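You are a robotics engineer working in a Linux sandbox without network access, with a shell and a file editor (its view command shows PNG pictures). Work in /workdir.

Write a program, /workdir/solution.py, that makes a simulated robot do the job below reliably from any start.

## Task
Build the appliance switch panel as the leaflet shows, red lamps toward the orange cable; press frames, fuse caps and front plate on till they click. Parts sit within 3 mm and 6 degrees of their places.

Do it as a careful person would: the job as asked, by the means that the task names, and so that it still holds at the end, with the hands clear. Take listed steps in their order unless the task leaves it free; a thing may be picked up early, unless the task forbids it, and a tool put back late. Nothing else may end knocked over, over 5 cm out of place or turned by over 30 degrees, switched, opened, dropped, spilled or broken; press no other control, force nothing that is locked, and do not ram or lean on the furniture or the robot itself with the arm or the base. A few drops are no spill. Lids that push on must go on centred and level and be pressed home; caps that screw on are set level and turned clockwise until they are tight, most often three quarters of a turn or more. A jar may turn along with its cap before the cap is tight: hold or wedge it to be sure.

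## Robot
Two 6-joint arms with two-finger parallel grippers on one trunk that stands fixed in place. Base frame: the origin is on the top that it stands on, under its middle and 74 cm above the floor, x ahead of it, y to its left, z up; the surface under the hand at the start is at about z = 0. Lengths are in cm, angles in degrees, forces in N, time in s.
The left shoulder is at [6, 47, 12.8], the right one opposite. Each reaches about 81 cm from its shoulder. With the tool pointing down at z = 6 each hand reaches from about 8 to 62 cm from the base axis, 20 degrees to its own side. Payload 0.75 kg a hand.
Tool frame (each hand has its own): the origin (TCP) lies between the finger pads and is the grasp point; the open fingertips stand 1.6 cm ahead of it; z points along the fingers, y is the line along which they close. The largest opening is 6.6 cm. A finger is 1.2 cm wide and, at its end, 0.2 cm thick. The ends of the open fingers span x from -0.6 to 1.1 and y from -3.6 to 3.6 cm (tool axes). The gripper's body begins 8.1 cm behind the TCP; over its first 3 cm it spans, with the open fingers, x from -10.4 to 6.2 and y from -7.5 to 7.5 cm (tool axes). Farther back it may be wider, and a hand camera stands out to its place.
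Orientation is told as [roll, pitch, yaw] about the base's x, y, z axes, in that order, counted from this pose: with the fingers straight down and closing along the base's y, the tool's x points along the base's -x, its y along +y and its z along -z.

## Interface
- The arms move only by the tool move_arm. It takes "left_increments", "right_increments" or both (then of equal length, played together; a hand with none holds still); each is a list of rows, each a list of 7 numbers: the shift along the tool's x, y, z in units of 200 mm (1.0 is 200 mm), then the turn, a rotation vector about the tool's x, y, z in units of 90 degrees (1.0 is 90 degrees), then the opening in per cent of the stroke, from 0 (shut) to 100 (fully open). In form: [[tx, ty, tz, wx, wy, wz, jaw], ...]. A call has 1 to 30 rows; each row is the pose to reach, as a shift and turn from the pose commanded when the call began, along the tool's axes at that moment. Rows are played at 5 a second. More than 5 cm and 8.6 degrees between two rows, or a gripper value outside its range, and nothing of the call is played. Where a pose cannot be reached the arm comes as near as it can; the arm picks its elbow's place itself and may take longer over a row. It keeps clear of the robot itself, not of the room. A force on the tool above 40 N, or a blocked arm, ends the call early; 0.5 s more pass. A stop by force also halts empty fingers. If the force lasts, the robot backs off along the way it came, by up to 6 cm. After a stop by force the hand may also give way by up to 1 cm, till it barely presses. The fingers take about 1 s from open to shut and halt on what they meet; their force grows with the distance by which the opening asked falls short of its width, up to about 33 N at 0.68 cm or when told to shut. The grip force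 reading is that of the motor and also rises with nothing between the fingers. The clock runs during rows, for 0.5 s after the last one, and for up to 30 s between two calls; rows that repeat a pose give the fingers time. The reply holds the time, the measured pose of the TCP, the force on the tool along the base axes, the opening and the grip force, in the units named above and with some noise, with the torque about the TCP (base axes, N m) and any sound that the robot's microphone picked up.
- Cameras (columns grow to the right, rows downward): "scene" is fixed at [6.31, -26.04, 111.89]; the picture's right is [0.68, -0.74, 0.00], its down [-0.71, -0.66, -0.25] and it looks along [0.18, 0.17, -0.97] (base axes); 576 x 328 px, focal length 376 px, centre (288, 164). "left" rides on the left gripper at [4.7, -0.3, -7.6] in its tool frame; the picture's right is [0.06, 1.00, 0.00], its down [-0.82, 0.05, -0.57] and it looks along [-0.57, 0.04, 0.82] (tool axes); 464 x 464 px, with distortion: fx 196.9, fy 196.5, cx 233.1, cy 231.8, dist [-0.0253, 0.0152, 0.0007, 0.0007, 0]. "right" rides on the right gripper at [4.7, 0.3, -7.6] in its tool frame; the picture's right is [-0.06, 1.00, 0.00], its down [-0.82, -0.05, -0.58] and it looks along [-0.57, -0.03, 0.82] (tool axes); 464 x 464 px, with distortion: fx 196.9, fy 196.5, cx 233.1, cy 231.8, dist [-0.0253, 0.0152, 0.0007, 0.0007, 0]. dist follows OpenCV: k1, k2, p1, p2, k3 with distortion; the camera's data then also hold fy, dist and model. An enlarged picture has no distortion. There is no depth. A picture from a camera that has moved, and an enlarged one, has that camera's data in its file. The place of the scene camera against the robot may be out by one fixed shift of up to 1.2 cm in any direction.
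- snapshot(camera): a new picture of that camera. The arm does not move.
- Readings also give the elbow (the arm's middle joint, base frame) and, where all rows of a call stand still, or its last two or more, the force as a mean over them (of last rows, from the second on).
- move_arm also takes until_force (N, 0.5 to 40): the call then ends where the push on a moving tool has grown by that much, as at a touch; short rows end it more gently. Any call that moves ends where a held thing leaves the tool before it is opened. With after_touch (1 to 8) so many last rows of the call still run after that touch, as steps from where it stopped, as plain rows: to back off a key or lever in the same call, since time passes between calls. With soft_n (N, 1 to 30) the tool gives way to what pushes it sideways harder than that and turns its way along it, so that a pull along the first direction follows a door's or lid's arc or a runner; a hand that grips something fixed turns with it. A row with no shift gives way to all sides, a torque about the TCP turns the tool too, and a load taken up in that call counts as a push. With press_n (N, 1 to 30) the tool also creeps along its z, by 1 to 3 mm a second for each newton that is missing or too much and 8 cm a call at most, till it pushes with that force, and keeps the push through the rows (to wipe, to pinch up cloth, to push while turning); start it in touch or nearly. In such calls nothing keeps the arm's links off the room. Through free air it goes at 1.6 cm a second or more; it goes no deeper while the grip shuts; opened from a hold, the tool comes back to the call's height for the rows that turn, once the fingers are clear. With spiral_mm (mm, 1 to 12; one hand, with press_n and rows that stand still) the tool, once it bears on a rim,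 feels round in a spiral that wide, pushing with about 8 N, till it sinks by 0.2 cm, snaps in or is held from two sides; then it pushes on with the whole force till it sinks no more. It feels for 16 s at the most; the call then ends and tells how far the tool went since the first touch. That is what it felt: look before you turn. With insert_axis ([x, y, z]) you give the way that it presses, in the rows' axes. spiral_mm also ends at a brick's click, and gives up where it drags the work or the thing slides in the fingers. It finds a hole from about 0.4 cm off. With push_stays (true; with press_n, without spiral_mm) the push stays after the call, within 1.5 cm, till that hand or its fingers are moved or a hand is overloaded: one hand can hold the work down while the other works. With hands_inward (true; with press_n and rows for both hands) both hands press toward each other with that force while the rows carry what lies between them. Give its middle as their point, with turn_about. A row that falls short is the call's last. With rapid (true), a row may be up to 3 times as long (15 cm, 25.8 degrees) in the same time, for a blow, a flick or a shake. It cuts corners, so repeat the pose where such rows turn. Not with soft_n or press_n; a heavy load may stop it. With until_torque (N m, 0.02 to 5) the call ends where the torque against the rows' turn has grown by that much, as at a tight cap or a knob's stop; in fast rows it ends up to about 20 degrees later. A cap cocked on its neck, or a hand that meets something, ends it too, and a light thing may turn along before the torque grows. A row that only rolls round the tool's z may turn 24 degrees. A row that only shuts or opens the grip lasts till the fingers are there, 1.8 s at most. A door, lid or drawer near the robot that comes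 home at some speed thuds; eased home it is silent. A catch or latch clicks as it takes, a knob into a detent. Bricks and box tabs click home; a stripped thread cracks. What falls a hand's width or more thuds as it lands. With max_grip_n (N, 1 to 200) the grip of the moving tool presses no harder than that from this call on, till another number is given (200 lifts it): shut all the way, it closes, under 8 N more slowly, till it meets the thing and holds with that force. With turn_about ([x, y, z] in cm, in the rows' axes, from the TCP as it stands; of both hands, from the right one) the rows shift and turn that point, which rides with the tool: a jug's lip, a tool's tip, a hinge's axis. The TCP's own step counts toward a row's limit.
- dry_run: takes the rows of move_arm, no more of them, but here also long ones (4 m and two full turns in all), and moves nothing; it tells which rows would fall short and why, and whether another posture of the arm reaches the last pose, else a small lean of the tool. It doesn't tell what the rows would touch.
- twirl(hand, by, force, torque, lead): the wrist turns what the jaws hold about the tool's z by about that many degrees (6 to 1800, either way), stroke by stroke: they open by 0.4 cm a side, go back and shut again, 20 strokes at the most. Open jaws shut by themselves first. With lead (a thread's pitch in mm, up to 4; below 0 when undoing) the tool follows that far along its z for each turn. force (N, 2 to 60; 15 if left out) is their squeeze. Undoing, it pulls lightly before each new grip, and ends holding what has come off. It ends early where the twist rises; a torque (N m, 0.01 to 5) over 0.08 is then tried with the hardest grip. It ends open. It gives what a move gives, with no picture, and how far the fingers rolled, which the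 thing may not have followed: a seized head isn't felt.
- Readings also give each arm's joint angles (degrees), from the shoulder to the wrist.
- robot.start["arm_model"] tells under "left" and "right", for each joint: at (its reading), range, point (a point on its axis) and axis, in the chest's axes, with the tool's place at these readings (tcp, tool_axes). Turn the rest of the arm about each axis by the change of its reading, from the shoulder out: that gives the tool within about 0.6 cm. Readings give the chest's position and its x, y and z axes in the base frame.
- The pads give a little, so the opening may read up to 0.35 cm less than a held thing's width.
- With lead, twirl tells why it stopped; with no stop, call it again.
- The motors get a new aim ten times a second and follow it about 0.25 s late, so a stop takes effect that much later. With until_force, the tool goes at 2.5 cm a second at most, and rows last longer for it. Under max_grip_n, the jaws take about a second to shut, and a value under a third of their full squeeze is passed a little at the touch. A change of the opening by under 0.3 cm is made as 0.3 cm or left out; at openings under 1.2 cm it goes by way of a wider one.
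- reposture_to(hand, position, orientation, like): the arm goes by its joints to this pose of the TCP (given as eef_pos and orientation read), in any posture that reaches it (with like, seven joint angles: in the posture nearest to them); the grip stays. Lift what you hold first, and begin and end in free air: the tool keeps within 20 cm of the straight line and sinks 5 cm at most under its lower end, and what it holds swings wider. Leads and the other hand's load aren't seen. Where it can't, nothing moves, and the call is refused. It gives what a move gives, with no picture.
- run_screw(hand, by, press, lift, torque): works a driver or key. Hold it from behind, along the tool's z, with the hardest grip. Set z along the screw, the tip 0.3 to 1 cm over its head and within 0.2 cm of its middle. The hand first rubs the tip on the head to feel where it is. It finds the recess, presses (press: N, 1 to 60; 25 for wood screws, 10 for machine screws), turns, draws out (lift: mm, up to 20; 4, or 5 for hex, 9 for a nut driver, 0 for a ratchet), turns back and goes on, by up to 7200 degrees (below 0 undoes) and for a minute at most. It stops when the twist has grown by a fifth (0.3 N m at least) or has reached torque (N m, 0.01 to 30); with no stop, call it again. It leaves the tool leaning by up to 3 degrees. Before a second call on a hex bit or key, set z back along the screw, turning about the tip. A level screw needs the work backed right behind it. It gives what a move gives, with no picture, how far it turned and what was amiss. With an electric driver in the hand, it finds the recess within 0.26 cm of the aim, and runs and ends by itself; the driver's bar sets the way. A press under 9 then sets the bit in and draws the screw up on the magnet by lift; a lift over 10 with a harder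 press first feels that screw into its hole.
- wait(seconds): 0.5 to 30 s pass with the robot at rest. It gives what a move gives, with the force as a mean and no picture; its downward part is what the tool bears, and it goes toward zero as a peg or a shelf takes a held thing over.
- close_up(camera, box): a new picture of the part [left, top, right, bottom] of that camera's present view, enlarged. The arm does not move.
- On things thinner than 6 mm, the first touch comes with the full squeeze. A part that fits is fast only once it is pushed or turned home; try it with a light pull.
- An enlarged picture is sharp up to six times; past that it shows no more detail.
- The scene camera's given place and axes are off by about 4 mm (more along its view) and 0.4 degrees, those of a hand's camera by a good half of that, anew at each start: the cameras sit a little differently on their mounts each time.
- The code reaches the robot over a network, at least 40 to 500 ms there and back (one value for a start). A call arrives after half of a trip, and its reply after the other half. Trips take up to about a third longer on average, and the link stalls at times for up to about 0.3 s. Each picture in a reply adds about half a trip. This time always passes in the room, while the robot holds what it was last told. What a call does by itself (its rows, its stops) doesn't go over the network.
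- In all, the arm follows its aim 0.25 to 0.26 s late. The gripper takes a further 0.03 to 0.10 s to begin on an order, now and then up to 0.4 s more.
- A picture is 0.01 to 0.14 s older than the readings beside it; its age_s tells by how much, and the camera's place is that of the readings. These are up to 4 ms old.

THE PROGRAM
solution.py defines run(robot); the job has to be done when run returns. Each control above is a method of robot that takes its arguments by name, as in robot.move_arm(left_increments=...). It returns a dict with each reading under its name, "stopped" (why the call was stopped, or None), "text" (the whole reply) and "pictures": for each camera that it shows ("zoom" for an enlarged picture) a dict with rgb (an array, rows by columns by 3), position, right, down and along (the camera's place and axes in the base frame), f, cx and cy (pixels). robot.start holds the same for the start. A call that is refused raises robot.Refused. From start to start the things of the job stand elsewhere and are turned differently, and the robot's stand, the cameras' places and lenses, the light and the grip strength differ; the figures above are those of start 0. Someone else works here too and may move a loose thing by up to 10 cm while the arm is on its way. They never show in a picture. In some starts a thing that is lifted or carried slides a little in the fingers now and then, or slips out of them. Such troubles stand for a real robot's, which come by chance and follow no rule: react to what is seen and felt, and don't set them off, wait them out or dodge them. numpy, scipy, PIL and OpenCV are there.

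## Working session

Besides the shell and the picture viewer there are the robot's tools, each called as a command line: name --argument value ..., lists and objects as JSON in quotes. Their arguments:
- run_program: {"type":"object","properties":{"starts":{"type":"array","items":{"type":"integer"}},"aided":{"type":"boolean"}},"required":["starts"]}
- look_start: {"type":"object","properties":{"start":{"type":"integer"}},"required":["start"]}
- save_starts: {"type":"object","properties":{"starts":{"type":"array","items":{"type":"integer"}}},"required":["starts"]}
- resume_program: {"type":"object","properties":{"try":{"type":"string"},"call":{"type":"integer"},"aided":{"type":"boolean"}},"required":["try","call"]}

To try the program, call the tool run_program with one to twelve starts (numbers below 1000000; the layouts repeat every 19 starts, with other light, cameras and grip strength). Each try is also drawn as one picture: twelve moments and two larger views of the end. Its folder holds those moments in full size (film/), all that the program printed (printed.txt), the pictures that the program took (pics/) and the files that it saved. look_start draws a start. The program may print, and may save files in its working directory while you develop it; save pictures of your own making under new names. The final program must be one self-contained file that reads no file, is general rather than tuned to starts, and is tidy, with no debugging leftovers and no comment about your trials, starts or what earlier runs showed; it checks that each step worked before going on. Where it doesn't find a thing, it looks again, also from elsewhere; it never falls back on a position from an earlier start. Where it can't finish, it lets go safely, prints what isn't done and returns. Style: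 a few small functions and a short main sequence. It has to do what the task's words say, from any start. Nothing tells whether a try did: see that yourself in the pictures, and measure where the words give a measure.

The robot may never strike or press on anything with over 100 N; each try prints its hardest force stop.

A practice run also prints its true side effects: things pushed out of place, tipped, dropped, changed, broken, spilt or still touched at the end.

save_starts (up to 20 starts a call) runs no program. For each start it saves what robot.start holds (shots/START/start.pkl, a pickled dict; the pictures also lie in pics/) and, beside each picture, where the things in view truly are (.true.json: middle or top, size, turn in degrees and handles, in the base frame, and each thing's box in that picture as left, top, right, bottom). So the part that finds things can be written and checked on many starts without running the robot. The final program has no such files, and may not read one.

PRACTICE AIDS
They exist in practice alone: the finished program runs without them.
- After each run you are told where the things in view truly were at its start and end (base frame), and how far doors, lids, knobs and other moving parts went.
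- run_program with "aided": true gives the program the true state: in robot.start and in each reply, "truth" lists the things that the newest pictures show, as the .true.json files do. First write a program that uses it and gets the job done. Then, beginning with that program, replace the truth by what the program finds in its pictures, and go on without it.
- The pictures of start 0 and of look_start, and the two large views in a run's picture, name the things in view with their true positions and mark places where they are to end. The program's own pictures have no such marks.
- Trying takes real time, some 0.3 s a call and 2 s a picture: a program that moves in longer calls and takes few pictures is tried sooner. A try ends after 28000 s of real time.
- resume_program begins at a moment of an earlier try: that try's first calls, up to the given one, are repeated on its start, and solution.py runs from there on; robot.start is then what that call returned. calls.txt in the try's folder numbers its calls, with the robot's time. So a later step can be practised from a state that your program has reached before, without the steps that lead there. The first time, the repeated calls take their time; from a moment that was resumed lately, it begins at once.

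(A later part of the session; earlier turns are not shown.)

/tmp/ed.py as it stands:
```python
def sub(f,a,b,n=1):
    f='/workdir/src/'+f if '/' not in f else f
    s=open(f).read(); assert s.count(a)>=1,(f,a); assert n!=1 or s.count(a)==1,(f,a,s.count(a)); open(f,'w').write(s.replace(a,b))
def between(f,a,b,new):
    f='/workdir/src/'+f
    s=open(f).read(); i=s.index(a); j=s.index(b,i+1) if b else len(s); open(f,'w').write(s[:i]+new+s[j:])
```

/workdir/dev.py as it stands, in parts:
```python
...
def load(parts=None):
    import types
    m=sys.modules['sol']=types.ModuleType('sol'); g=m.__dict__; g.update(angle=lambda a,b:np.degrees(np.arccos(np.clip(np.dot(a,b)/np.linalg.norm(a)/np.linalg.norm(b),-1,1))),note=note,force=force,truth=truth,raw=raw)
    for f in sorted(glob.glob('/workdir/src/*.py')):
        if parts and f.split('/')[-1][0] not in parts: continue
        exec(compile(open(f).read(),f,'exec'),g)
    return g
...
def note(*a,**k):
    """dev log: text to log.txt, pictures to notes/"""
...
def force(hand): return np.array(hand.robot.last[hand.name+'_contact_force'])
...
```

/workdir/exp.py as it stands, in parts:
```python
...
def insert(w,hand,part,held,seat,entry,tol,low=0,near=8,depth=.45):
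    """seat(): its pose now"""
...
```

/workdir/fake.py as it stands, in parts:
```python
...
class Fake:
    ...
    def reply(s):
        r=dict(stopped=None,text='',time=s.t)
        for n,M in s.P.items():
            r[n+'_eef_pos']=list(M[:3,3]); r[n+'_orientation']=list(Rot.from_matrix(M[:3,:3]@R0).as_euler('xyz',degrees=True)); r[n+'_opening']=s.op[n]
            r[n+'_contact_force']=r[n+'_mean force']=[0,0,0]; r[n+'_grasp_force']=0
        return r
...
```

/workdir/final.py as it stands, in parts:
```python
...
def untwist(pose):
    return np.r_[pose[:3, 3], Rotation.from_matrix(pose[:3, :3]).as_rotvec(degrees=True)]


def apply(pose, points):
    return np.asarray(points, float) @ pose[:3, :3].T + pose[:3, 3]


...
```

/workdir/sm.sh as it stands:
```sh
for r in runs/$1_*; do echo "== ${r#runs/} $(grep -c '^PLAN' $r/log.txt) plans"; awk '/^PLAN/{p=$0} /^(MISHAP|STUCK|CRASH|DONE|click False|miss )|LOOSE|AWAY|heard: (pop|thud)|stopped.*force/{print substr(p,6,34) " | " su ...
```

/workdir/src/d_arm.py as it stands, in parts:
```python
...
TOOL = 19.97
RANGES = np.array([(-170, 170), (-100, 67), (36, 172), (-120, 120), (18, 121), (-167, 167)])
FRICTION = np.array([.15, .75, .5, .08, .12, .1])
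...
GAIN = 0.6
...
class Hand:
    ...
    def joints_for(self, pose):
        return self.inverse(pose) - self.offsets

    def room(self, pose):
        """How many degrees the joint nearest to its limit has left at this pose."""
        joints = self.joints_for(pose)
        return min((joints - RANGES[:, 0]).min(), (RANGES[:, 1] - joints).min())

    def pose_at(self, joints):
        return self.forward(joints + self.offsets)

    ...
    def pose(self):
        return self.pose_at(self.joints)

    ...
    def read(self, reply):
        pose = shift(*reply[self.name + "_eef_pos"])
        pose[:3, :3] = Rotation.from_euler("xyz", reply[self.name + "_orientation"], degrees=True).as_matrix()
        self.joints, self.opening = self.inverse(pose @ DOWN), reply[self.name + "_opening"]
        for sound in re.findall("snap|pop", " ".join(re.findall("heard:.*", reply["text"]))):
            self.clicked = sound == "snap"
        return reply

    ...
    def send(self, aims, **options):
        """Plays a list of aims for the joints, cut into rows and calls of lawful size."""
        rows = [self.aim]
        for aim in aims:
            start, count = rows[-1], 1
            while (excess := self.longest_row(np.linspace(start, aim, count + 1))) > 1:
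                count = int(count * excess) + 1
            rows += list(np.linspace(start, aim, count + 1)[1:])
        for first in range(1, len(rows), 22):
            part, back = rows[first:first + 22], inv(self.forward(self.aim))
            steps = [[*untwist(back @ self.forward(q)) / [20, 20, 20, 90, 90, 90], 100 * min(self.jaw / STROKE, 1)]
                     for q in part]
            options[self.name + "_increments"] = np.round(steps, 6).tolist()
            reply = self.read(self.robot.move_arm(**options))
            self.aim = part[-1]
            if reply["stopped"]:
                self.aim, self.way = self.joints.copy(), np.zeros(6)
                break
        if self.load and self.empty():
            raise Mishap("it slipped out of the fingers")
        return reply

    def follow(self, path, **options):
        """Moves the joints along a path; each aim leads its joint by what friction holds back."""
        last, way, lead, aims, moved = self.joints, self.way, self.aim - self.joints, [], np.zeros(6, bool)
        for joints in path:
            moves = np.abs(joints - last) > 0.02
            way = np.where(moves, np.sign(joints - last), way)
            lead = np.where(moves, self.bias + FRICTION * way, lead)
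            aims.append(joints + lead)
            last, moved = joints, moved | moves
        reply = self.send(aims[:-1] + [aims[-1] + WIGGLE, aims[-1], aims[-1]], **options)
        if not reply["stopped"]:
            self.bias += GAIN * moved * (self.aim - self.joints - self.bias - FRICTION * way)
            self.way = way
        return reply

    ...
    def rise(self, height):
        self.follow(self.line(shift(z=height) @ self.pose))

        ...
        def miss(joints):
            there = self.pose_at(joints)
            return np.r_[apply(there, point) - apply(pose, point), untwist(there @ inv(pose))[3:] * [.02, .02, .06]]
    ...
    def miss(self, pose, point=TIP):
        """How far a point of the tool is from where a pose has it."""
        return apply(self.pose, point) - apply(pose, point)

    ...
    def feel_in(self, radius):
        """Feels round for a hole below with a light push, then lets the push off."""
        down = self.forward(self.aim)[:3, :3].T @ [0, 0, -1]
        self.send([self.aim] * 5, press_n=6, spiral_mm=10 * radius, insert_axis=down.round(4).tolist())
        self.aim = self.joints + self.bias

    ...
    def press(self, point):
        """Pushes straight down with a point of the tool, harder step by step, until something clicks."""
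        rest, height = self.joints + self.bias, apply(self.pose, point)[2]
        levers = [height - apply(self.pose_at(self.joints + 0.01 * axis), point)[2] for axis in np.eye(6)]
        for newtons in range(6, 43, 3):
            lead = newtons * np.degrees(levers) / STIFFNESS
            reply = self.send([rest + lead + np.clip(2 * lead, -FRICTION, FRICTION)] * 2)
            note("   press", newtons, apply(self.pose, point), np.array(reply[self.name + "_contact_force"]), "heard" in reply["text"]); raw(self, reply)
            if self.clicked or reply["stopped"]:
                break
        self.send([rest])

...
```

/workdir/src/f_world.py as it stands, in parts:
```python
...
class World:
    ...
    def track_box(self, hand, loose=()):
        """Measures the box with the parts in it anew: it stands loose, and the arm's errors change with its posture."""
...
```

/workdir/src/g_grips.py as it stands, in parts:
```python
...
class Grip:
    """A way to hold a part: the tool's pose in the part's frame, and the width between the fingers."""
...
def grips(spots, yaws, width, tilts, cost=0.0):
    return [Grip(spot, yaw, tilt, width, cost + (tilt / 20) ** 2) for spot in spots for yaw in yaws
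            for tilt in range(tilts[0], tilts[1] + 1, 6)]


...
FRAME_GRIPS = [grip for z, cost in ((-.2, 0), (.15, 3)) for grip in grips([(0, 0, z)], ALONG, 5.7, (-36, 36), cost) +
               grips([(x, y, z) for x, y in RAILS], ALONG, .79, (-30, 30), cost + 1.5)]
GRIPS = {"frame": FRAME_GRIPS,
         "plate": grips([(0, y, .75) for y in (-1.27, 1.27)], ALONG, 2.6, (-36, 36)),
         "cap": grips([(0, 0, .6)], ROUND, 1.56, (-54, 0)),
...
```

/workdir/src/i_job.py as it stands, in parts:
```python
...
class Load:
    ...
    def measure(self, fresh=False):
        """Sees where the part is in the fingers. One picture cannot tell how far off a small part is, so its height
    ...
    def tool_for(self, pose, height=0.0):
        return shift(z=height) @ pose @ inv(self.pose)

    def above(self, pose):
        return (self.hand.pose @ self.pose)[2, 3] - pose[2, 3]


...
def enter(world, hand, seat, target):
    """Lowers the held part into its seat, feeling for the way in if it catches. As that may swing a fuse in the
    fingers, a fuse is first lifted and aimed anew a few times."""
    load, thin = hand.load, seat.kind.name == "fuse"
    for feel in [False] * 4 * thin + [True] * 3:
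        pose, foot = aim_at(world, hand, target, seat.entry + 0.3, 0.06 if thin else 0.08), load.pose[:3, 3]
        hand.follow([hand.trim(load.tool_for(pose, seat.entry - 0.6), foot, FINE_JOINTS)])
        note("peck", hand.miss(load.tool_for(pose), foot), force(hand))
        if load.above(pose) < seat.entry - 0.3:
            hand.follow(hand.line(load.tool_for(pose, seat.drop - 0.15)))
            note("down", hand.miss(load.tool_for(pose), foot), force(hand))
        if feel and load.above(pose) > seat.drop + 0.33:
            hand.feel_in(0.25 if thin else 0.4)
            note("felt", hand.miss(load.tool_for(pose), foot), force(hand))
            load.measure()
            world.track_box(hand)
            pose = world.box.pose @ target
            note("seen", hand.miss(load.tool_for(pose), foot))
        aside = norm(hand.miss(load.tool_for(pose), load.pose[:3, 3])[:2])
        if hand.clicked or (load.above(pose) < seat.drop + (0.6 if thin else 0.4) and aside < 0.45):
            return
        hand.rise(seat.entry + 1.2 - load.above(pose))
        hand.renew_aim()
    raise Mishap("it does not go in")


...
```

```bash
cd /workdir && python3 - <<'E'
exec(open('/tmp/ed.py').read())
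between('d_arm.py','    def room(self, pose):','    def pose_at','''    def room(self, pose):
        """How many degrees the arm has left at this pose before a joint's limit or the robot's mast."""
        joints, arm = self.joints_for(pose), (pose[:3, 3] - TOOL * pose[:3, 2] - self.shoulder)[:2]
        mast = norm(self.shoulder[:2] + arm * np.clip(-self.shoulder[:2] @ arm / (arm @ arm), 0, 1))
        return min((joints - RANGES[:, 0]).min(), (RANGES[:, 1] - joints).min(), 3 * (mast - 7))

''')
sub('d_arm.py','''            self.aim = part[-1]
            if reply["stopped"]:
''','''            self.aim, reply["stopped"] = part[-1], reply["stopped"] or "out of reach" in reply["text"]
            if reply["stopped"]:
''')
sub('d_arm.py','''            self.bias += GAIN * moved * (self.aim - self.joints - self.bias - FRICTION * way)
            self.way = way
''','''            self.bias += GAIN * moved * (self.aim - self.joints - self.bias - FRICTION * way)
            self.bias, self.way = np.clip(self.bias, -2, 2), way
''')
sub('d_arm.py','''        rest, height = self.joints + self.bias, apply(self.pose, point)[2]
        levers = [height - apply(self.pose_at(self.joints + 0.01 * axis), point)[2] for axis in np.eye(6)]''',
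'''        rest, start = self.joints + self.bias, apply(self.pose, point)
        levers = [start[2] - apply(self.pose_at(self.joints + 0.01 * axis), point)[2] for axis in np.eye(6)]''')
sub('d_arm.py','''            if self.clicked or reply["stopped"]:''','''            if self.clicked or reply["stopped"] or norm((apply(self.pose, point) - start)[:2]) > 0.7:''')
sub('d_arm.py','''harder step by step, until something clicks."""''','''harder step by step, until it clicks or slides off."""''')
sub('g_grips.py','''GRIPS = {"frame": FRAME_GRIPS,
         "plate": grips([(0, y, .75) for y in (-1.27, 1.27)], ALONG, 2.6, (-36, 36)),''','''# The plate is held through two windows, with the lower corners of the fingertips between the blocks that it lies on.
PLATE_GRIPS = [Grip((0, -np.copysign(0.95 + 0.011 * abs(tilt), yaw * tilt), .75), yaw, tilt, 2.6, (tilt / 20) ** 2)
               for yaw in ALONG for tilt in range(-36, 37, 6)]
GRIPS = {"frame": FRAME_GRIPS,
         "plate": PLATE_GRIPS,''')
between('i_job.py','''        if feel and load.above(pose) > seat.drop + 0.33:''','''        hand.rise(seat.entry + 1.2''','''        caught = feel and load.above(pose) > seat.drop + 0.33
        if caught:
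            hand.feel_in(0.25 if thin else 0.4)
            note("felt", hand.miss(load.tool_for(pose), foot), force(hand))
            world.track_box(hand)
        if caught or seat.kind.period == 1:
            load.measure()
        off = untwist(inv(world.box.pose @ target) @ hand.pose @ load.pose)
        note("seen", off)
        if hand.clicked or (off[2] < seat.drop + (0.6 if thin else 0.4) and norm(off[:2]) < 0.45 and
                            norm(off[3:5]) < 12):
            return
''')
E
python3 - <<'E'
import sys; sys.path.insert(0,'/workdir')
from dev import *
g=load(); globals().update(g)
for gr in PLATE_GRIPS[::3]:
    c=apply(gr.pose,[(-.256,0,1.6),(.819,0,1.6)]); print(gr.yaw,gr.tilt,c[:,1:].round(2).tolist())
E
cd /workdir; grep -n "def enter" -A32 src/i_job.py
```

```text
-90 -36 [[-1.77, 1.38], [-0.9, 0.75]]
-90 -18 [[-1.65, 1.08], [-0.63, 0.75]]
-90 0 [[-1.48, 0.75], [-0.4, 0.75]]
-90 18 [[0.65, 0.76], [1.67, 1.09]]
-90 36 [[0.92, 0.76], [1.79, 1.4]]
90 -24 [[1.69, 1.19], [0.71, 0.75]]
90 -6 [[1.54, 0.86], [0.47, 0.75]]
90 12 [[-0.57, 0.75], [-1.62, 0.98]]
90 30 [[-0.82, 0.76], [-1.76, 1.3]]
122:def enter(world, hand, seat, target):
123-    """Lowers the held part into its seat, feeling for the way in if it catches. As that may swing a fuse in the
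124-    fingers, a fuse is first lifted and aimed anew a few times."""
125-    load, thin = hand.load, seat.kind.name == "fuse"
126-    for feel in [False] * 4 * thin + [True] * 3:
127-        pose, foot = aim_at(world, hand, target, seat.entry + 0.3, 0.06 if thin else 0.08), load.pose[:3, 3]
128-        hand.follow([hand.trim(load.tool_for(pose, seat.entry - 0.6), foot, FINE_JOINTS)])
129-        note("peck", hand.miss(load.tool_for(pose), foot), force(hand))
130-        if load.above(pose) < seat.entry - 0.3:
131-            hand.follow(hand.line(load.tool_for(pose, seat.drop - 0.15)))
132-            note("down", hand.miss(load.tool_for(pose), foot), force(hand))
133-        caught = feel and load.above(pose) > seat.drop + 0.33
134-        if caught:
135-            hand.feel_in(0.25 if thin else 0.4)
136-            note("felt", hand.miss(load.tool_for(pose), foot), force(hand))
137-            world.track_box(hand)
138-        if caught or seat.kind.period == 1:
139-            load.measure()
140-        off = untwist(inv(world.box.pose @ target) @ hand.pose @ load.pose)
141-        note("seen", off)
142-        if hand.clicked or (off[2] < seat.drop + (0.6 if thin else 0.4) and norm(off[:2]) < 0.45 and
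143-                            norm(off[3:5]) < 12):
144-            return
145-        hand.rise(seat.entry + 1.2 - load.above(pose))
146-        hand.renew_aim()
147-    raise Mishap("it does not go in")
148-
149-
150-def cover(world, hand, seat, target):
151-    """Lowers the plate over the caps, as far as the fingers in its windows allow."""
152-    aim_at(world, hand, target, seat.entry + 0.3, 0.08)
153-    pose, load = aim_at(world, hand, target, seat.drop + 0.3, 0.06), hand.load
154-    hand.settle(load.tool_for(pose, seat.drop), load.pose[:3, 3], 0.06)
```

run_program --starts '[48,51,58,59,60,61,62,63,64,65,66,67]'

```text
start 48: the program ran to its end; ended at 1158 s after 732 calls; force stops 0; side effects: none; picture: runs/033_start48/film.png
truly, at the start (base frame, cm): fridge switch module middle [29.2, 33.8, 3.1], turned -165.0 degrees; fuse module middle [42.1, -31.2, 3.3], turned -42.0 degrees; cartridge fuse middle [23.0, -25.1, 2.5], turned -90.0 degrees; hood switch module middle [21.4, 20.2, 3.1], turned 83.0 degrees; fuse module middle [35.1, -30.9, 3.3], turned -99.0 degrees; cartridge fuse middle [23.0, -32.3, 2.5], turned -90.0 degrees; washer switch module middle [14.5, -14.9, 1.9], turned -13.0 degrees; fuse module middle [33.9, -23.4, 3.3], turned -177.0 degrees; cartridge fuse middle [23.0, -28.7, 2.5], turned -90.0 degrees; hob switch module middle [15.7, 30.0, 1.2], turned 148.0 degrees; fuse module middle [34.5, -38.1, 3.3], turned 9.0 degrees; cartridge fuse middle [23.0, -35.9, 2.5], turned -90.0 degrees; grid frame middle [45.5, 12.0, 2.3], turned -90.0 degrees; grid frame middle [36.7, 12.0, 2.3], turned -90.0 degrees; fuse cap middle [27.7, -24.0, 2.1], turned -90.0 degrees; fuse cap middle [27.7, -29.2, 2.1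], turned -90.0 degrees
truly, at the end (base frame, cm): fridge switch module middle [36.6, -5.3, 6.9], turned -90.0 degrees; fuse module middle [30.5, -10.4, 7.1], turned 89.0 degrees; hood switch module middle [36.6, -7.9, 6.9], turned -91.0 degrees; fuse module middle [30.5, -7.9, 7.1], turned -91.0 degrees; washer switch module middle [36.5, -10.4, 6.9], turned -91.0 degrees; fuse module middle [30.6, -5.3, 7.1], turned -90.0 degrees; hob switch module middle [36.6, -12.9, 6.9], turned -91.0 degrees; fuse module middle [30.5, -13.0, 7.1], turned 90.0 degrees; grid frame middle [30.6, -9.1, 6.9], turned -90.0 degrees; grid frame middle [36.6, -9.1, 6.9], turned -91.0 degrees; fuse cap middle [30.6, -5.3, 9.6], turned 85.0 degrees; fuse cap middle [30.5, -7.9, 9.6], turned 163.0 degrees; fuse cap middle [30.5, -10.4, 9.6], turned -165.0 degrees; fuse cap middle [30.5, -13.0, 9.6], turned 15.0 degrees; front plate middle [33.6, -9.1, 7.2], turned 89.0 degrees; switch box middle [34.6, -9.1, 4.3], turned -90.0 degrees

start 51: the program ran to its end; ended at 1009 s after 729 calls; force stops 0; side effects: none; picture: runs/033_start51/film.png
truly, at the start (base frame, cm): fridge switch module middle [20.0, 32.7, 3.1], turned -72.0 degrees; fuse module middle [34.3, -14.0, 3.3], turned -86.0 degrees; cartridge fuse middle [23.0, -15.1, 2.5], turned -90.0 degrees; hood switch module middle [23.7, 24.7, 3.1], turned -94.0 degrees; fuse module middle [33.9, -19.6, 3.3], turned -89.0 degrees; cartridge fuse middle [23.0, -22.3, 2.5], turned -90.0 degrees; washer switch module middle [13.1, -3.6, 1.9], turned -15.0 degrees; fuse module middle [34.3, -25.2, 3.3], turned -92.0 degrees; cartridge fuse middle [23.0, -18.7, 2.5], turned -90.0 degrees; hob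 switch module middle [16.8, 17.9, 2.3], turned -100.0 degrees; fuse module middle [31.8, -34.5, 3.3], turned -160.0 degrees; cartridge fuse middle [23.0, -25.9, 2.5], turned -90.0 degrees; grid frame middle [45.5, 22.0, 2.3], turned -90.0 degrees; grid frame middle [36.7, 22.0, 2.3], turned -90.0 degrees; fuse cap middle [27.7, -14.0, 2.1], turned -90.0 degrees; fuse cap middle [27.7, -19.2, 2.1], turned -90.0 degrees
truly, at the end (base frame, cm): fridge switch module middle [36.4, 4.5, 6.9], turned -90.0 degrees; fuse module middle [30.4, 4.5, 7.1], turned 90.0 degrees; hood switch module middle [36.4, 2.0, 6.9], turned -90.0 degrees; fuse module middle [30.3, 2.0, 7.1], turned 90.0 degrees; washer switch module middle [36.3, -0.5, 6.9], turned -90.0 degrees; fuse module middle [30.4, -0.5, 7.1], turned 90.0 degrees; hob switch module middle [36.4, -3.1, 6.9], turned -90.0 degrees; fuse module middle [30.4, -3.0, 7.1], turned -90.0 degrees; grid frame middle [30.4, 0.7, 6.9], turned -90.0 degrees; grid frame middle [36.4, 0.7, 6.9], turned 90.0 degrees; fuse cap middle [30.4, 4.5, 9.6], turned 168.0 degrees; fuse cap middle [30.3, 2.0, 9.6], turned 40.0 degrees; fuse cap middle [30.4, -0.5, 9.6], turned 40.0 degrees; fuse cap middle [30.4, -3.0, 9.6], turned 36.0 degrees; front plate middle [33.4, 0.7, 7.2], turned 90.0 degrees

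start 58: the program ran to its end; ended at 1257 s after 743 calls; force stops 0; side effects: none; picture: runs/033_start58/film.png
truly, at the start (base frame, cm): fridge switch module middle [14.1, -5.8, 1.9], turned 131.0 degrees; fuse module middle [34.3, -14.0, 3.3], turned -86.0 degrees; hood switch module middle [24.8, 28.1, 3.1], turned -105.0 degrees; fuse module middle [33.6, -25.5, 3.3], turned -49.0 degrees; cartridge fuse middle [23.0, -22.3, 2.5], turned -90.0 degrees; washer switch module middle [22.9, 17.2, 3.1], turned -27.0 degrees; fuse module middle [44.0, -22.5, 3.3], turned 93.0 degrees; cartridge fuse middle [23.0, -18.7, 2.5], turned -90.0 degrees; hob switch module middle [29.4, 41.9, 3.1], turned 30.0 degrees; fuse module middle [33.5, -36.6, 3.3], turned -65.0 degrees; cartridge fuse middle [23.0, -25.9, 2.5], turned -90.0 degrees; grid frame middle [45.5, 22.0, 2.3], turned -90.0 degrees; grid frame middle [36.7, 22.0, 2.3], turned -90.0 degrees; fuse cap middle [27.7, -14.0, 2.1], turned -90.0 degrees; fuse cap middle [27.7, -19.2, 2.1], turned -90.0 degrees; fuse cap middle [27.7, -24.4, 2.1], turned -90.0 degrees
truly, at the end (base frame, cm): fridge switch module middle [36.7, 4.7, 6.9], turned -90.0 degrees; fuse module middle [30.6, 4.7, 7.1], turned 90.0 degrees; hood switch module middle [36.6, 2.1, 6.9], turned -90.0 degrees; fuse module middle [30.6, -0.4, 7.1], turned -90.0 degrees; washer switch module middle [36.6, -0.4, 6.9], turned -91.0 degrees; fuse module middle [30.6, 2.2, 7.1], turned 89.0 degrees; hob switch module middle [36.5, -2.9, 6.9], turned -91.0 degrees; fuse module middle [30.6, -2.9, 7.1], turned -90.0 degrees; grid frame middle [30.6, 0.9, 6.9], turned -90.0 degrees; grid frame middle [36.6, 0.9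, 6.9], turned 90.0 degrees; fuse cap middle [30.6, 4.7, 9.6], turned 166.0 degrees; fuse cap middle [30.6, 2.2, 9.6], turned 159.0 degrees; fuse cap middle [30.6, -0.4, 9.6], turned 49.0 degrees; fuse cap middle [30.6, -2.9, 9.6], turned -136.0 degrees; front plate middle [33.6, 0.9, 7.2], turned 90.0 degrees

start 59: the program ran to its end; ended at 1209 s after 764 calls; force stops 0; side effects: none; picture: runs/033_start59/film.png
truly, at the start (base frame, cm): fuse module middle [37.1, -22.0, 3.3], turned 102.0 degrees; cartridge fuse middle [23.0, -15.1, 2.5], turned -90.0 degrees; fuse module middle [45.9, -21.7, 3.3], turned 72.0 degrees; cartridge fuse middle [23.0, -22.3, 2.5], turned -90.0 degrees; washer switch module middle [26.9, 36.7, 3.1], turned -77.0 degrees; fuse module middle [30.6, -39.3, 3.3], turned 77.0 degrees; cartridge fuse middle [23.0, -18.7, 2.5], turned -90.0 degrees; hob switch module middle [27.5, 22.8, 3.1], turned -77.0 degrees; fuse module middle [34.7, -32.3, 3.3], turned -171.0 degrees; cartridge fuse middle [23.0, -25.9, 2.5], turned -90.0 degrees; grid frame middle [45.5, 22.0, 2.3], turned -90.0 degrees; grid frame middle [36.7, 22.0, 2.3], turned -90.0 degrees; fuse cap middle [27.7, -14.0, 2.1], turned -90.0 degrees; fuse cap middle [27.7, -19.2, 2.1], turned -90.0 degrees; fuse cap middle [27.7, -24.4, 2.1], turned -90.0 degrees; fuse cap middle [27.7, -29.6, 2.1], turned -90.0 degrees
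truly, at the end (base frame, cm): fridge switch module middle [36.6, 5.0, 6.9], turned -90.0 degrees; fuse module middle [30.7, 4.9, 7.1], turned 90.0 degrees; cartridge fuse middle [30.7, 4.9, 8.8], turned 15.0 degrees; hood switch module middle [36.7, 2.4, 6.9], turned -90.0 degrees; fuse module middle [30.6, 2.3, 7.1], turned -90.0 degrees; washer switch module middle [36.7, -0.2, 6.9], turned -90.0 degrees; fuse module middle [30.6, -2.7, 7.1], turned -90.0 degrees; hob switch module middle [36.6, -2.7, 6.9], turned -90.0 degrees; fuse module middle [30.6, -0.2, 7.1], turned -90.0 degrees; grid frame middle [30.6, 1.1, 6.9], turned -90.0 degrees; grid frame middle [36.6, 1.1, 6.9], turned 90.0 degrees; fuse cap middle [30.7, 4.9, 9.6], turned 165.0 degrees; fuse cap middle [30.6, 2.3, 9.6], turned 24.0 degrees; fuse cap middle [30.6, -0.2, 9.6], turned 43.0 degrees; fuse cap middle [30.6, -2.7, 9.6], turned 52.0 degrees; front plate middle [33.6, 1.1, 7.2], turned 90.0 degrees

start 60: the program ran to its end; ended at 983 s after 676 calls; force stops 0; side effects: none; picture: runs/033_start60/film.png
truly, at the start (base frame, cm): fridge switch module middle [20.2, 12.9, 3.1], turned 158.0 degrees; fuse module middle [34.3, -14.0, 3.3], turned -86.0 degrees; cartridge fuse middle [23.0, -15.1, 2.5], turned -90.0 degrees; hood switch module middle [20.5, 28.4, 3.1], turned 91.0 degrees; fuse module middle [36.2, -19.6, 3.3], turned -113.0 degrees; washer switch module middle [13.7, 6.0, 1.9], turned -71.0 degrees; fuse module middle [31.1, -40.3, 3.3], turned 50.0 degrees; hob switch module middle [24.7, 19.0, 3.1], turned 82.0 degrees; fuse module middle [32.3, -30.2, 3.3], turned 15.0 degrees; grid frame middle [45.5, 22.0, 2.3], turned -90.0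 degrees; grid frame middle [36.7, 22.0, 2.3], turned -90.0 degrees; fuse cap middle [27.7, -14.0, 2.1], turned -90.0 degrees; fuse cap middle [27.7, -19.2, 2.1], turned -90.0 degrees; fuse cap middle [27.7, -24.4, 2.1], turned -90.0 degrees; fuse cap middle [27.7, -29.6, 2.1], turned -90.0 degrees; front plate middle [45.5, -32.5, 3.9], turned -90.0 degrees
truly, at the end (base frame, cm): fridge switch module middle [36.6, 4.9, 6.9], turned -90.0 degrees; fuse module middle [30.6, 5.0, 7.1], turned -90.0 degrees; cartridge fuse middle [30.5, 4.9, 8.8], turned 21.0 degrees; hood switch module middle [36.5, 2.4, 6.9], turned -90.0 degrees; fuse module middle [30.5, 2.4, 7.1], turned 89.0 degrees; washer switch module middle [36.5, -0.2, 6.9], turned -90.0 degrees; fuse module middle [30.5, -2.7, 7.1], turned 90.0 degrees; hob switch module middle [36.6, -2.7, 6.9], turned -90.0 degrees; fuse module middle [30.5, -0.1, 7.1], turned 90.0 degrees; grid frame middle [30.6, 1.1, 6.9], turned -91.0 degrees; grid frame middle [36.6, 1.1, 6.9], turned 90.0 degrees; fuse cap middle [30.6, 5.0, 9.6], turned 166.0 degrees; fuse cap middle [30.5, 2.4, 9.6], turned 41.0 degrees; fuse cap middle [30.5, -0.1, 9.6], turned 20.0 degrees; fuse cap middle [30.5, -2.7, 9.6], turned 45.0 degrees; front plate middle [33.6, 1.1, 7.2], turned -90.0 degrees

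start 61: the program ran to its end; ended at 1384 s after 877 calls; force stops 0; side effects: none; picture: runs/033_start61/film.png
truly, at the start (base frame, cm): fridge switch module middle [17.2, 25.3, 2.4], turned -63.0 degrees; fuse module middle [34.3, -9.0, 3.3], turned -86.0 degrees; cartridge fuse middle [23.0, -10.1, 2.5], turned -90.0 degrees; hood switch module middle [15.5, 11.8, 1.2], turned -156.0 degrees; fuse module middle [35.7, -14.8, 3.3], turned -116.0 degrees; cartridge fuse middle [23.0, -17.3, 2.5], turned -90.0 degrees; washer switch module middle [16.3, -6.5, 1.9], turned -62.0 degrees; fuse module middle [32.2, -24.0, 3.3], turned 170.0 degrees; cartridge fuse middle [23.0, -13.7, 2.5], turned -90.0 degrees; hob switch module middle [20.1, 33.7, 3.1], turned -86.0 degrees; fuse module middle [32.5, -34.4, 3.3], turned 145.0 degrees; cartridge fuse middle [23.0, -20.9, 2.5], turned -90.0 degrees; grid frame middle [45.5, 27.0, 2.3], turned -90.0 degrees; grid frame middle [36.7, 27.0, 2.3], turned -90.0 degrees; fuse cap middle [27.7, -9.0, 2.1], turned -90.0 degrees; fuse cap middle [27.7, -14.2, 2.1], turned -90.0 degrees
truly, at the end (base frame, cm): fridge switch module middle [34.9, 9.6, 6.9], turned -89.0 degrees; fuse module middle [28.8, 9.5, 7.1], turned -89.0 degrees; cartridge fuse middle [28.8, 9.4, 8.8], turned -28.0 degrees; hood switch module middle [34.9, 7.0, 6.9], turned -89.0 degrees; fuse module middle [28.8, 6.9, 7.1], turned -89.0 degrees; cartridge fuse middle [28.8, 6.9, 8.8], turned 129.0 degrees; washer switch module middle [34.9, 4.5, 6.9], turned -89.0 degrees; fuse module middle [28.9, 4.4, 7.1], turned 91.0 degrees; cartridge fuse middle [28.9, 4.3, 8.8], turned 162.0 degrees; hob switch module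 middle [34.9, 2.0, 6.9], turned -89.0 degrees; fuse module middle [28.9, 1.8, 7.1], turned 92.0 degrees; grid frame middle [28.9, 5.6, 6.9], turned -89.0 degrees; grid frame middle [34.9, 5.8, 6.9], turned 91.0 degrees; fuse cap middle [28.8, 9.5, 9.6], turned -30.0 degrees; fuse cap middle [28.8, 6.9, 9.6], turned 58.0 degrees; fuse cap middle [28.9, 4.4, 9.6], turned 166.0 degrees

start 62: the program ran to its end; ended at 1183 s after 706 calls; force stops 0; side effects: none; picture: runs/033_start62/film.png
truly, at the start (base frame, cm): fridge switch module middle [16.0, 13.1, 1.9], turned -25.0 degrees; fuse module middle [34.3, -9.0, 3.3], turned -86.0 degrees; cartridge fuse middle [23.0, -10.1, 2.5], turned -90.0 degrees; hood switch module middle [15.5, 25.3, 1.9], turned -58.0 degrees; fuse module middle [33.9, -14.6, 3.3], turned -89.0 degrees; cartridge fuse middle [23.0, -17.3, 2.5], turned -90.0 degrees; washer switch module middle [20.8, 16.6, 3.1], turned 178.0 degrees; fuse module middle [34.3, -20.2, 3.3], turned -92.0 degrees; cartridge fuse middle [23.0, -13.7, 2.5], turned -90.0 degrees; hob switch module middle [23.1, 31.4, 3.1], turned -1.0 degrees; fuse module middle [32.1, -29.7, 3.3], turned -2.0 degrees; cartridge fuse middle [23.0, -20.9, 2.5], turned -90.0 degrees; grid frame middle [45.5, 27.0, 2.3], turned -90.0 degrees; grid frame middle [36.7, 27.0, 2.3], turned -90.0 degrees; fuse cap middle [27.0, -7.3, 2.1], turned -127.0 degrees; fuse cap middle [27.7, -14.2, 2.1], turned -90.0 degrees
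truly, at the end (base frame, cm): fridge switch module middle [36.5, 9.9, 6.9], turned -90.0 degrees; fuse module middle [30.4, 9.9, 7.1], turned -90.0 degrees; hood switch module middle [36.5, 7.3, 6.9], turned -90.0 degrees; fuse module middle [30.4, 7.3, 7.1], turned -90.0 degrees; washer switch module middle [36.5, 4.8, 6.9], turned -90.0 degrees; fuse module middle [30.4, 4.7, 7.1], turned 90.0 degrees; hob switch module middle [36.4, 2.2, 6.9], turned -90.0 degrees; fuse module middle [30.5, 2.2, 7.1], turned 90.0 degrees; grid frame middle [30.5, 6.0, 6.9], turned -90.0 degrees; grid frame middle [36.5, 6.0, 6.9], turned -90.0 degrees; fuse cap middle [30.4, 9.9, 9.6], turned -135.0 degrees; fuse cap middle [30.4, 7.3, 9.6], turned 169.0 degrees; fuse cap middle [30.4, 4.7, 9.6], turned 28.0 degrees; fuse cap middle [30.5, 2.2, 9.6], turned 158.0 degrees; front plate middle [33.5, 6.0, 7.2], turned 90.0 degrees; switch box middle [34.5, 6.0, 4.3], turned -90.0 degrees

start 63: the program ran to its end; ended at 1087 s after 761 calls; force stops 1, the hardest at 40 N; side effects: none; picture: runs/033_start63/film.png
truly, at the start (base frame, cm): fridge switch module middle [15.0, 14.2, 1.9], turned 4.0 degrees; fuse module middle [34.3, -9.0, 3.3], turned -86.0 degrees; cartridge fuse middle [23.0, -10.1, 2.5], turned -90.0 degrees; hood switch module middle [26.8, 42.8, 3.1], turned -141.0 degrees; fuse module middle [33.9, -14.6, 3.3], turned -89.0 degrees; cartridge fuse middle [23.0, -17.3, 2.5], turned -90.0 degrees; washer switch module middle [17.4, 26.5, 2.4], turned 106.0 degrees; fuse module middle [34.3, -20.2, 3.3], turned -92.0 degrees; cartridge fuse middle [23.0, -13.7, 2.5], turned -90.0 degrees; hob switch module middle [15.7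, 7.9, 1.2], turned 150.0 degrees; fuse module middle [33.5, -29.8, 3.3], turned 62.0 degrees; cartridge fuse middle [23.0, -20.9, 2.5], turned -90.0 degrees; grid frame middle [45.5, 27.0, 2.3], turned -90.0 degrees; grid frame middle [36.7, 27.0, 2.3], turned -90.0 degrees; fuse cap middle [27.7, -9.0, 2.1], turned -90.0 degrees; fuse cap middle [27.7, -14.2, 2.1], turned -90.0 degrees
truly, at the end (base frame, cm): fridge switch module middle [36.6, 9.8, 6.9], turned -91.0 degrees; fuse module middle [30.5, 9.9, 7.1], turned -90.0 degrees; cartridge fuse middle [30.5, 9.9, 8.8], turned -134.0 degrees; hood switch module middle [36.6, 7.3, 6.9], turned -90.0 degrees; fuse module middle [30.5, 7.3, 7.1], turned 90.0 degrees; washer switch module middle [36.5, 4.8, 6.9], turned -91.0 degrees; fuse module middle [30.5, 4.8, 7.1], turned 90.0 degrees; cartridge fuse middle [30.5, 4.8, 8.8], turned 164.0 degrees; hob switch module middle [36.5, 2.2, 6.9], turned -92.0 degrees; fuse module middle [30.5, 2.3, 7.1], turned -91.0 degrees; grid frame middle [30.5, 6.1, 6.9], turned -90.0 degrees; grid frame middle [36.5, 6.1, 6.9], turned -91.0 degrees; fuse cap middle [30.5, 9.9, 9.6], turned -141.0 degrees; fuse cap middle [30.5, 7.3, 9.6], turned 43.0 degrees; fuse cap middle [30.5, 4.8, 9.6], turned 32.0 degrees; fuse cap middle [30.5, 2.3, 9.6], turned 162.0 degrees

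start 64: the program ran to its end; ended at 1302 s after 774 calls; force stops 0; side effects: none; picture: runs/033_start64/film.png
truly, at the start (base frame, cm): fridge switch module middle [13.3, 6.5, 1.9], turned 13.0 degrees; fuse module middle [32.3, -35.7, 3.3], turned -103.0 degrees; cartridge fuse middle [23.0, -15.1, 2.5], turned -90.0 degrees; hood switch module middle [15.3, 20.1, 1.9], turned -98.0 degrees; fuse module middle [35.2, -15.5, 3.3], turned 142.0 degrees; cartridge fuse middle [23.0, -22.3, 2.5], turned -90.0 degrees; washer switch module middle [22.0, 17.9, 3.1], turned -65.0 degrees; fuse module middle [34.3, -25.2, 3.3], turned -92.0 degrees; cartridge fuse middle [23.0, -18.7, 2.5], turned -90.0 degrees; hob switch module middle [21.3, 28.8, 3.1], turned -122.0 degrees; fuse module middle [33.9, -30.8, 3.3], turned -95.0 degrees; cartridge fuse middle [23.0, -25.9, 2.5], turned -90.0 degrees; grid frame middle [45.5, 22.0, 2.3], turned -90.0 degrees; grid frame middle [36.7, 22.0, 2.3], turned -90.0 degrees; fuse cap middle [27.7, -14.0, 2.1], turned -90.0 degrees; fuse cap middle [27.7, -19.2, 2.1], turned -90.0 degrees
truly, at the end (base frame, cm): fridge switch module middle [36.6, 4.9, 6.9], turned -90.0 degrees; fuse module middle [30.6, -2.7, 7.1], turned -90.0 degrees; hood switch module middle [36.5, 2.4, 6.9], turned -90.0 degrees; fuse module middle [30.6, 4.9, 7.1], turned 90.0 degrees; washer switch module middle [36.6, -0.2, 6.9], turned -90.0 degrees; fuse module middle [30.6, 2.3, 7.1], turned 90.0 degrees; hob switch module middle [36.6, -2.7, 6.9], turned -90.0 degrees; fuse module middle [30.5, -0.2, 7.1], turned 90.0 degrees; grid frame middle [30.6, 1.1, 6.9], turned -90.0 degrees; grid frame middle [36.6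, 1.1, 6.9], turned 90.0 degrees; fuse cap middle [30.6, 4.9, 9.6], turned 17.0 degrees; fuse cap middle [30.6, 2.3, 9.6], turned 30.0 degrees; fuse cap middle [30.5, -0.2, 9.6], turned 43.0 degrees; fuse cap middle [30.6, -2.7, 9.6], turned 56.0 degrees; front plate middle [33.6, 1.1, 7.2], turned 91.0 degrees

start 65: the program ran to its end; ended at 998 s after 734 calls; force stops 0; side effects: none; picture: runs/033_start65/film.png
truly, at the start (base frame, cm): fridge switch module middle [26.6, 30.4, 3.1], turned -80.0 degrees; fuse module middle [33.5, -18.5, 3.3], turned -149.0 degrees; hood switch module middle [19.9, 11.5, 3.1], turned -60.0 degrees; fuse module middle [31.2, -36.6, 3.3], turned 115.0 degrees; washer switch module middle [16.5, 26.8, 1.2], turned 167.0 degrees; fuse module middle [34.3, -25.2, 3.3], turned -92.0 degrees; hob switch module middle [19.7, 1.0, 3.1], turned 58.0 degrees; fuse module middle [33.9, -30.8, 3.3], turned -95.0 degrees; grid frame middle [45.5, 22.0, 2.3], turned -90.0 degrees; grid frame middle [36.7, 22.0, 2.3], turned -90.0 degrees; fuse cap middle [27.7, -14.0, 2.1], turned -90.0 degrees; fuse cap middle [27.7, -19.2, 2.1], turned -90.0 degrees; fuse cap middle [27.7, -24.4, 2.1], turned -90.0 degrees; fuse cap middle [27.7, -29.6, 2.1], turned -90.0 degrees; front plate middle [45.5, -32.5, 3.9], turned -90.0 degrees; switch box middle [34.5, 1.0, 4.3], turned -90.0 degrees
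truly, at the end (base frame, cm): fridge switch module middle [36.5, 4.7, 6.9], turned -90.0 degrees; fuse module middle [30.4, 4.6, 7.1], turned 89.0 degrees; hood switch module middle [36.4, 2.2, 6.9], turned -91.0 degrees; fuse module middle [30.5, -2.9, 7.1], turned 89.0 degrees; washer switch module middle [36.5, -0.4, 6.9], turned -91.0 degrees; fuse module middle [30.4, 2.1, 7.1], turned -90.0 degrees; hob switch module middle [36.4, -3.0, 6.9], turned -91.0 degrees; fuse module middle [30.4, -0.4, 7.1], turned -91.0 degrees; grid frame middle [30.5, 0.9, 6.9], turned -91.0 degrees; grid frame middle [36.5, 0.9, 6.9], turned 89.0 degrees; fuse cap middle [30.4, 4.6, 9.6], turned 165.0 degrees; fuse cap middle [30.4, 2.1, 9.6], turned 165.0 degrees; fuse cap middle [30.4, -0.4, 9.6], turned 42.0 degrees; fuse cap middle [30.5, -2.9, 9.6], turned -124.0 degrees; front plate middle [33.5, 0.9, 7.2], turned -91.0 degrees

start 66: the program ran to its end; ended at 1008 s after 756 calls; force stops 0; side effects: none; picture: runs/033_start66/film.png
truly, at the start (base frame, cm): fridge switch module middle [17.3, -3.1, 1.9], turned 14.0 degrees; fuse module middle [34.3, -14.0, 3.3], turned -86.0 degrees; hood switch module middle [23.7, 18.0, 3.1], turned -81.0 degrees; fuse module middle [33.9, -19.6, 3.3], turned -89.0 degrees; washer switch module middle [13.5, 16.8, 1.9], turned -19.0 degrees; fuse module middle [33.4, -25.6, 3.3], turned 113.0 degrees; hob switch module middle [22.2, 22.4, 3.1], turned 93.0 degrees; fuse module middle [31.1, -32.5, 3.3], turned 0.0 degrees; grid frame middle [45.5, 22.0, 2.3], turned -90.0 degrees; grid frame middle [36.7, 22.0, 2.3], turned -90.0 degrees; fuse cap middle [27.7, -14.0, 2.1], turned -90.0 degrees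; fuse cap middle [27.7, -19.2, 2.1], turned -90.0 degrees; fuse cap middle [27.7, -24.4, 2.1], turned -90.0 degrees; fuse cap middle [27.7, -29.6, 2.1], turned -90.0 degrees; front plate middle [45.5, -32.5, 3.9], turned -90.0 degrees; switch box middle [34.5, 1.0, 4.3], turned -90.0 degrees
truly, at the end (base frame, cm): fridge switch module middle [36.6, 4.6, 6.9], turned -90.0 degrees; fuse module middle [30.6, 4.6, 7.1], turned -90.0 degrees; hood switch module middle [36.7, 2.0, 6.9], turned -90.0 degrees; fuse module middle [30.6, 2.0, 7.1], turned 90.0 degrees; washer switch module middle [36.6, -0.5, 6.9], turned -90.0 degrees; fuse module middle [30.6, -0.5, 7.1], turned -89.0 degrees; hob switch module middle [36.6, -3.0, 6.9], turned -90.0 degrees; fuse module middle [30.6, -3.0, 7.1], turned 91.0 degrees; grid frame middle [30.6, 0.8, 6.9], turned -89.0 degrees; grid frame middle [36.6, 0.8, 6.9], turned 90.0 degrees; fuse cap middle [30.6, 4.6, 9.6], turned 175.0 degrees; fuse cap middle [30.6, 2.0, 9.6], turned -59.0 degrees; fuse cap middle [30.6, -0.5, 9.6], turned 41.0 degrees; fuse cap middle [30.6, -3.0, 9.6], turned 105.0 degrees; front plate middle [33.6, 0.8, 7.2], turned -90.0 degrees

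start 67: the program ran to its end; ended at 1132 s after 764 calls; force stops 0; side effects: none; picture: runs/033_start67/film.png
truly, at the start (base frame, cm): fridge switch module middle [29.2, 33.8, 3.1], turned -165.0 degrees; fuse module middle [42.1, -31.2, 3.3], turned -42.0 degrees; cartridge fuse middle [23.0, -25.1, 2.5], turned -90.0 degrees; hood switch module middle [21.4, 20.2, 3.1], turned 83.0 degrees; fuse module middle [35.1, -30.9, 3.3], turned -99.0 degrees; cartridge fuse middle [23.0, -32.3, 2.5], turned -90.0 degrees; washer switch module middle [14.5, -14.9, 1.9], turned -13.0 degrees; fuse module middle [33.9, -23.4, 3.3], turned -177.0 degrees; cartridge fuse middle [23.0, -28.7, 2.5], turned -90.0 degrees; hob switch module middle [15.7, 30.0, 1.2], turned 148.0 degrees; fuse module middle [34.5, -38.1, 3.3], turned 9.0 degrees; cartridge fuse middle [23.0, -35.9, 2.5], turned -90.0 degrees; grid frame middle [45.5, 12.0, 2.3], turned -90.0 degrees; grid frame middle [36.7, 12.0, 2.3], turned -90.0 degrees; fuse cap middle [27.7, -24.0, 2.1], turned -90.0 degrees; fuse cap middle [27.7, -29.2, 2.1], turned -90.0 degrees
truly, at the end (base frame, cm): fridge switch module middle [36.5, -5.2, 6.9], turned -90.0 degrees; fuse module middle [30.6, -10.4, 7.1], turned 90.0 degrees; hood switch module middle [36.6, -7.8, 6.9], turned -90.0 degrees; fuse module middle [30.6, -7.8, 7.1], turned -91.0 degrees; washer switch module middle [36.6, -10.3, 6.9], turned -90.0 degrees; fuse module middle [30.5, -5.3, 7.1], turned -90.0 degrees; hob switch module middle [36.7, -12.9, 6.9], turned -90.0 degrees; fuse module middle [30.6, -13.0, 7.1], turned 90.0 degrees; grid frame middle [30.6, -9.1, 6.9], turned -90.0 degrees; grid frame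 middle [36.6, -9.1, 6.9], turned -90.0 degrees; fuse cap middle [30.5, -5.3, 9.6], turned 16.0 degrees; fuse cap middle [30.6, -7.8, 9.6], turned 107.0 degrees; fuse cap middle [30.6, -10.4, 9.6], turned -110.0 degrees; fuse cap middle [30.6, -13.0, 9.6], turned -14.0 degrees; front plate middle [33.6, -9.1, 7.2], turned 90.0 degrees; switch box middle [34.6, -9.1, 4.3], turned -90.0 degrees
```

```bash
cd /workdir; sh sm.sh 033 | grep -v -e LOOSE -e AWAY | cut -c1-330; python3 drift.py '033*'
```

```text
== 033_start48 22 plans
plate at x 0, y 0 in the box [ 45. | DONE
== 033_start51 22 plans
plate at x 0, y 0 in the box [ 45. | DONE
== 033_start58 20 plans
plate at x 0, y 0 in the box [ 45. | DONE
== 033_start59 24 plans
fuse module at x -3, y 3.81 in the | MISHAP it is not where it was seen
plate at x 0, y 0 in the box [ 44. | MISHAP the box is not where it was
plate at x 0, y 0 in the box [ 44. | DONE
== 033_start60 20 plans
plate at x 0, y 0 in the box [ 45. | DONE
== 033_start61 25 plans
green switch at x 3, y 1.27 in the | MISHAP it does not go in
cap at x -3, y -1.27 in the box [ | MISHAP the fingers did not close on it
cap at x -3, y -1.27 in the box [ | MISHAP it is not where it was seen
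plate at x 0, y 0 in the box [ 45. | DONE
== 033_start62 21 plans
green switch at x 3, y 1.27 in the | MISHAP it is not where it was seen
plate at x 0, y 0 in the box [ 45. | DONE
== 033_start63 20 plans
cap at x -3, y 1.27 in the box [ 2 | [627] move_arm 903.2 | heard: snap / stops so far: 1, the hardest at 40 N / stopped in row 2 (right hand): the force on the tool passed its limit a
plate at x 0, y 0 in the box [ 45. | DONE
== 033_start64 21 plans
plate at x 0, y 0 in the box [ 45. | MISHAP the box is not where it was
plate at x 0, y 0 in the box [ 45. | DONE
== 033_start65 22 plans
black switch at x 3, y -1.27 in th | miss [-2.7 0.83 2.94]
black switch at x 3, y -1.27 in th | MISHAP the fingers do not get round it
plate at x 0, y 0 in the box [ 46. | DONE
== 033_start66 23 plans
black switch at x 3, y -1.27 in th | MISHAP the fingers did not close on it
black switch at x 3, y -1.27 in th | MISHAP it is not where it was seen
plate at x 0, y 0 in the box [ 46. | MISHAP the box is not where it was
plate at x 0, y 0 in the box [ 46. | DONE
== 033_start67 23 plans
yellow switch at x 3, y -3.81 in t | MISHAP it is not where it was seen
plate at x 0, y 0 in the box [ 45. | DONE
black switch 12 fresh -0.0 0.3 last 0.0 0.3 roll 5.9 | [('<0.5', 8, 11), ('<1', 1, 1), ('<2', 0, 0), ('<4', 0, 0), ('<90', 0, 0)]
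blue switch 12 fresh 0.3 0.4 last 0.3 0.3 roll 5.7 | [('<0.5', 6, 9), ('<1', 1, 2), ('<2', 0, 1), ('<4', 0, 0), ('<90', 0, 0)]
cap 48 fresh -0.2 0.5 last 0.3 2.1 roll 0.4 | [('<0.5', 30, 32), ('<1', 10, 10), ('<2', 3, 3), ('<4', 0, 0), ('<90', 3, 3)]
frame 24 fresh -0.1 0.2 last 0.0 0.2 roll 0.3 | [('<0.5', 19, 23), ('<1', 1, 1), ('<2', 0, 0), ('<4', 0, 0), ('<90', 0, 0)]
fuse 48 fresh 3.2 0.6 last 0.8 0.7 roll 0.4 | [('<0.5', 12, 13), ('<1', 15, 17), ('<2', 14, 16), ('<4', 1, 2), ('<90', 0, 0)]
fuse module 48 fresh -0.1 0.2 last 0.0 0.2 roll 0.4 | [('<0.5', 33, 45), ('<1', 2, 3), ('<2', 0, 0), ('<4', 0, 0), ('<90', 0, 0)]
green switch 13 fresh -1.0 3.9 last -1.0 4.0 roll 0.5 | [('<0.5', 11, 12), ('<1', 0, 0), ('<2', 0, 0), ('<4', 0, 0), ('<90', 0, 1)]
yellow switch 11 fresh 0.0 0.3 last 0.0 0.3 roll 0.6 | [('<0.5', 3, 9), ('<1', 1, 2), ('<2', 0, 0), ('<4', 0, 0), ('<90', 0, 0)]
```

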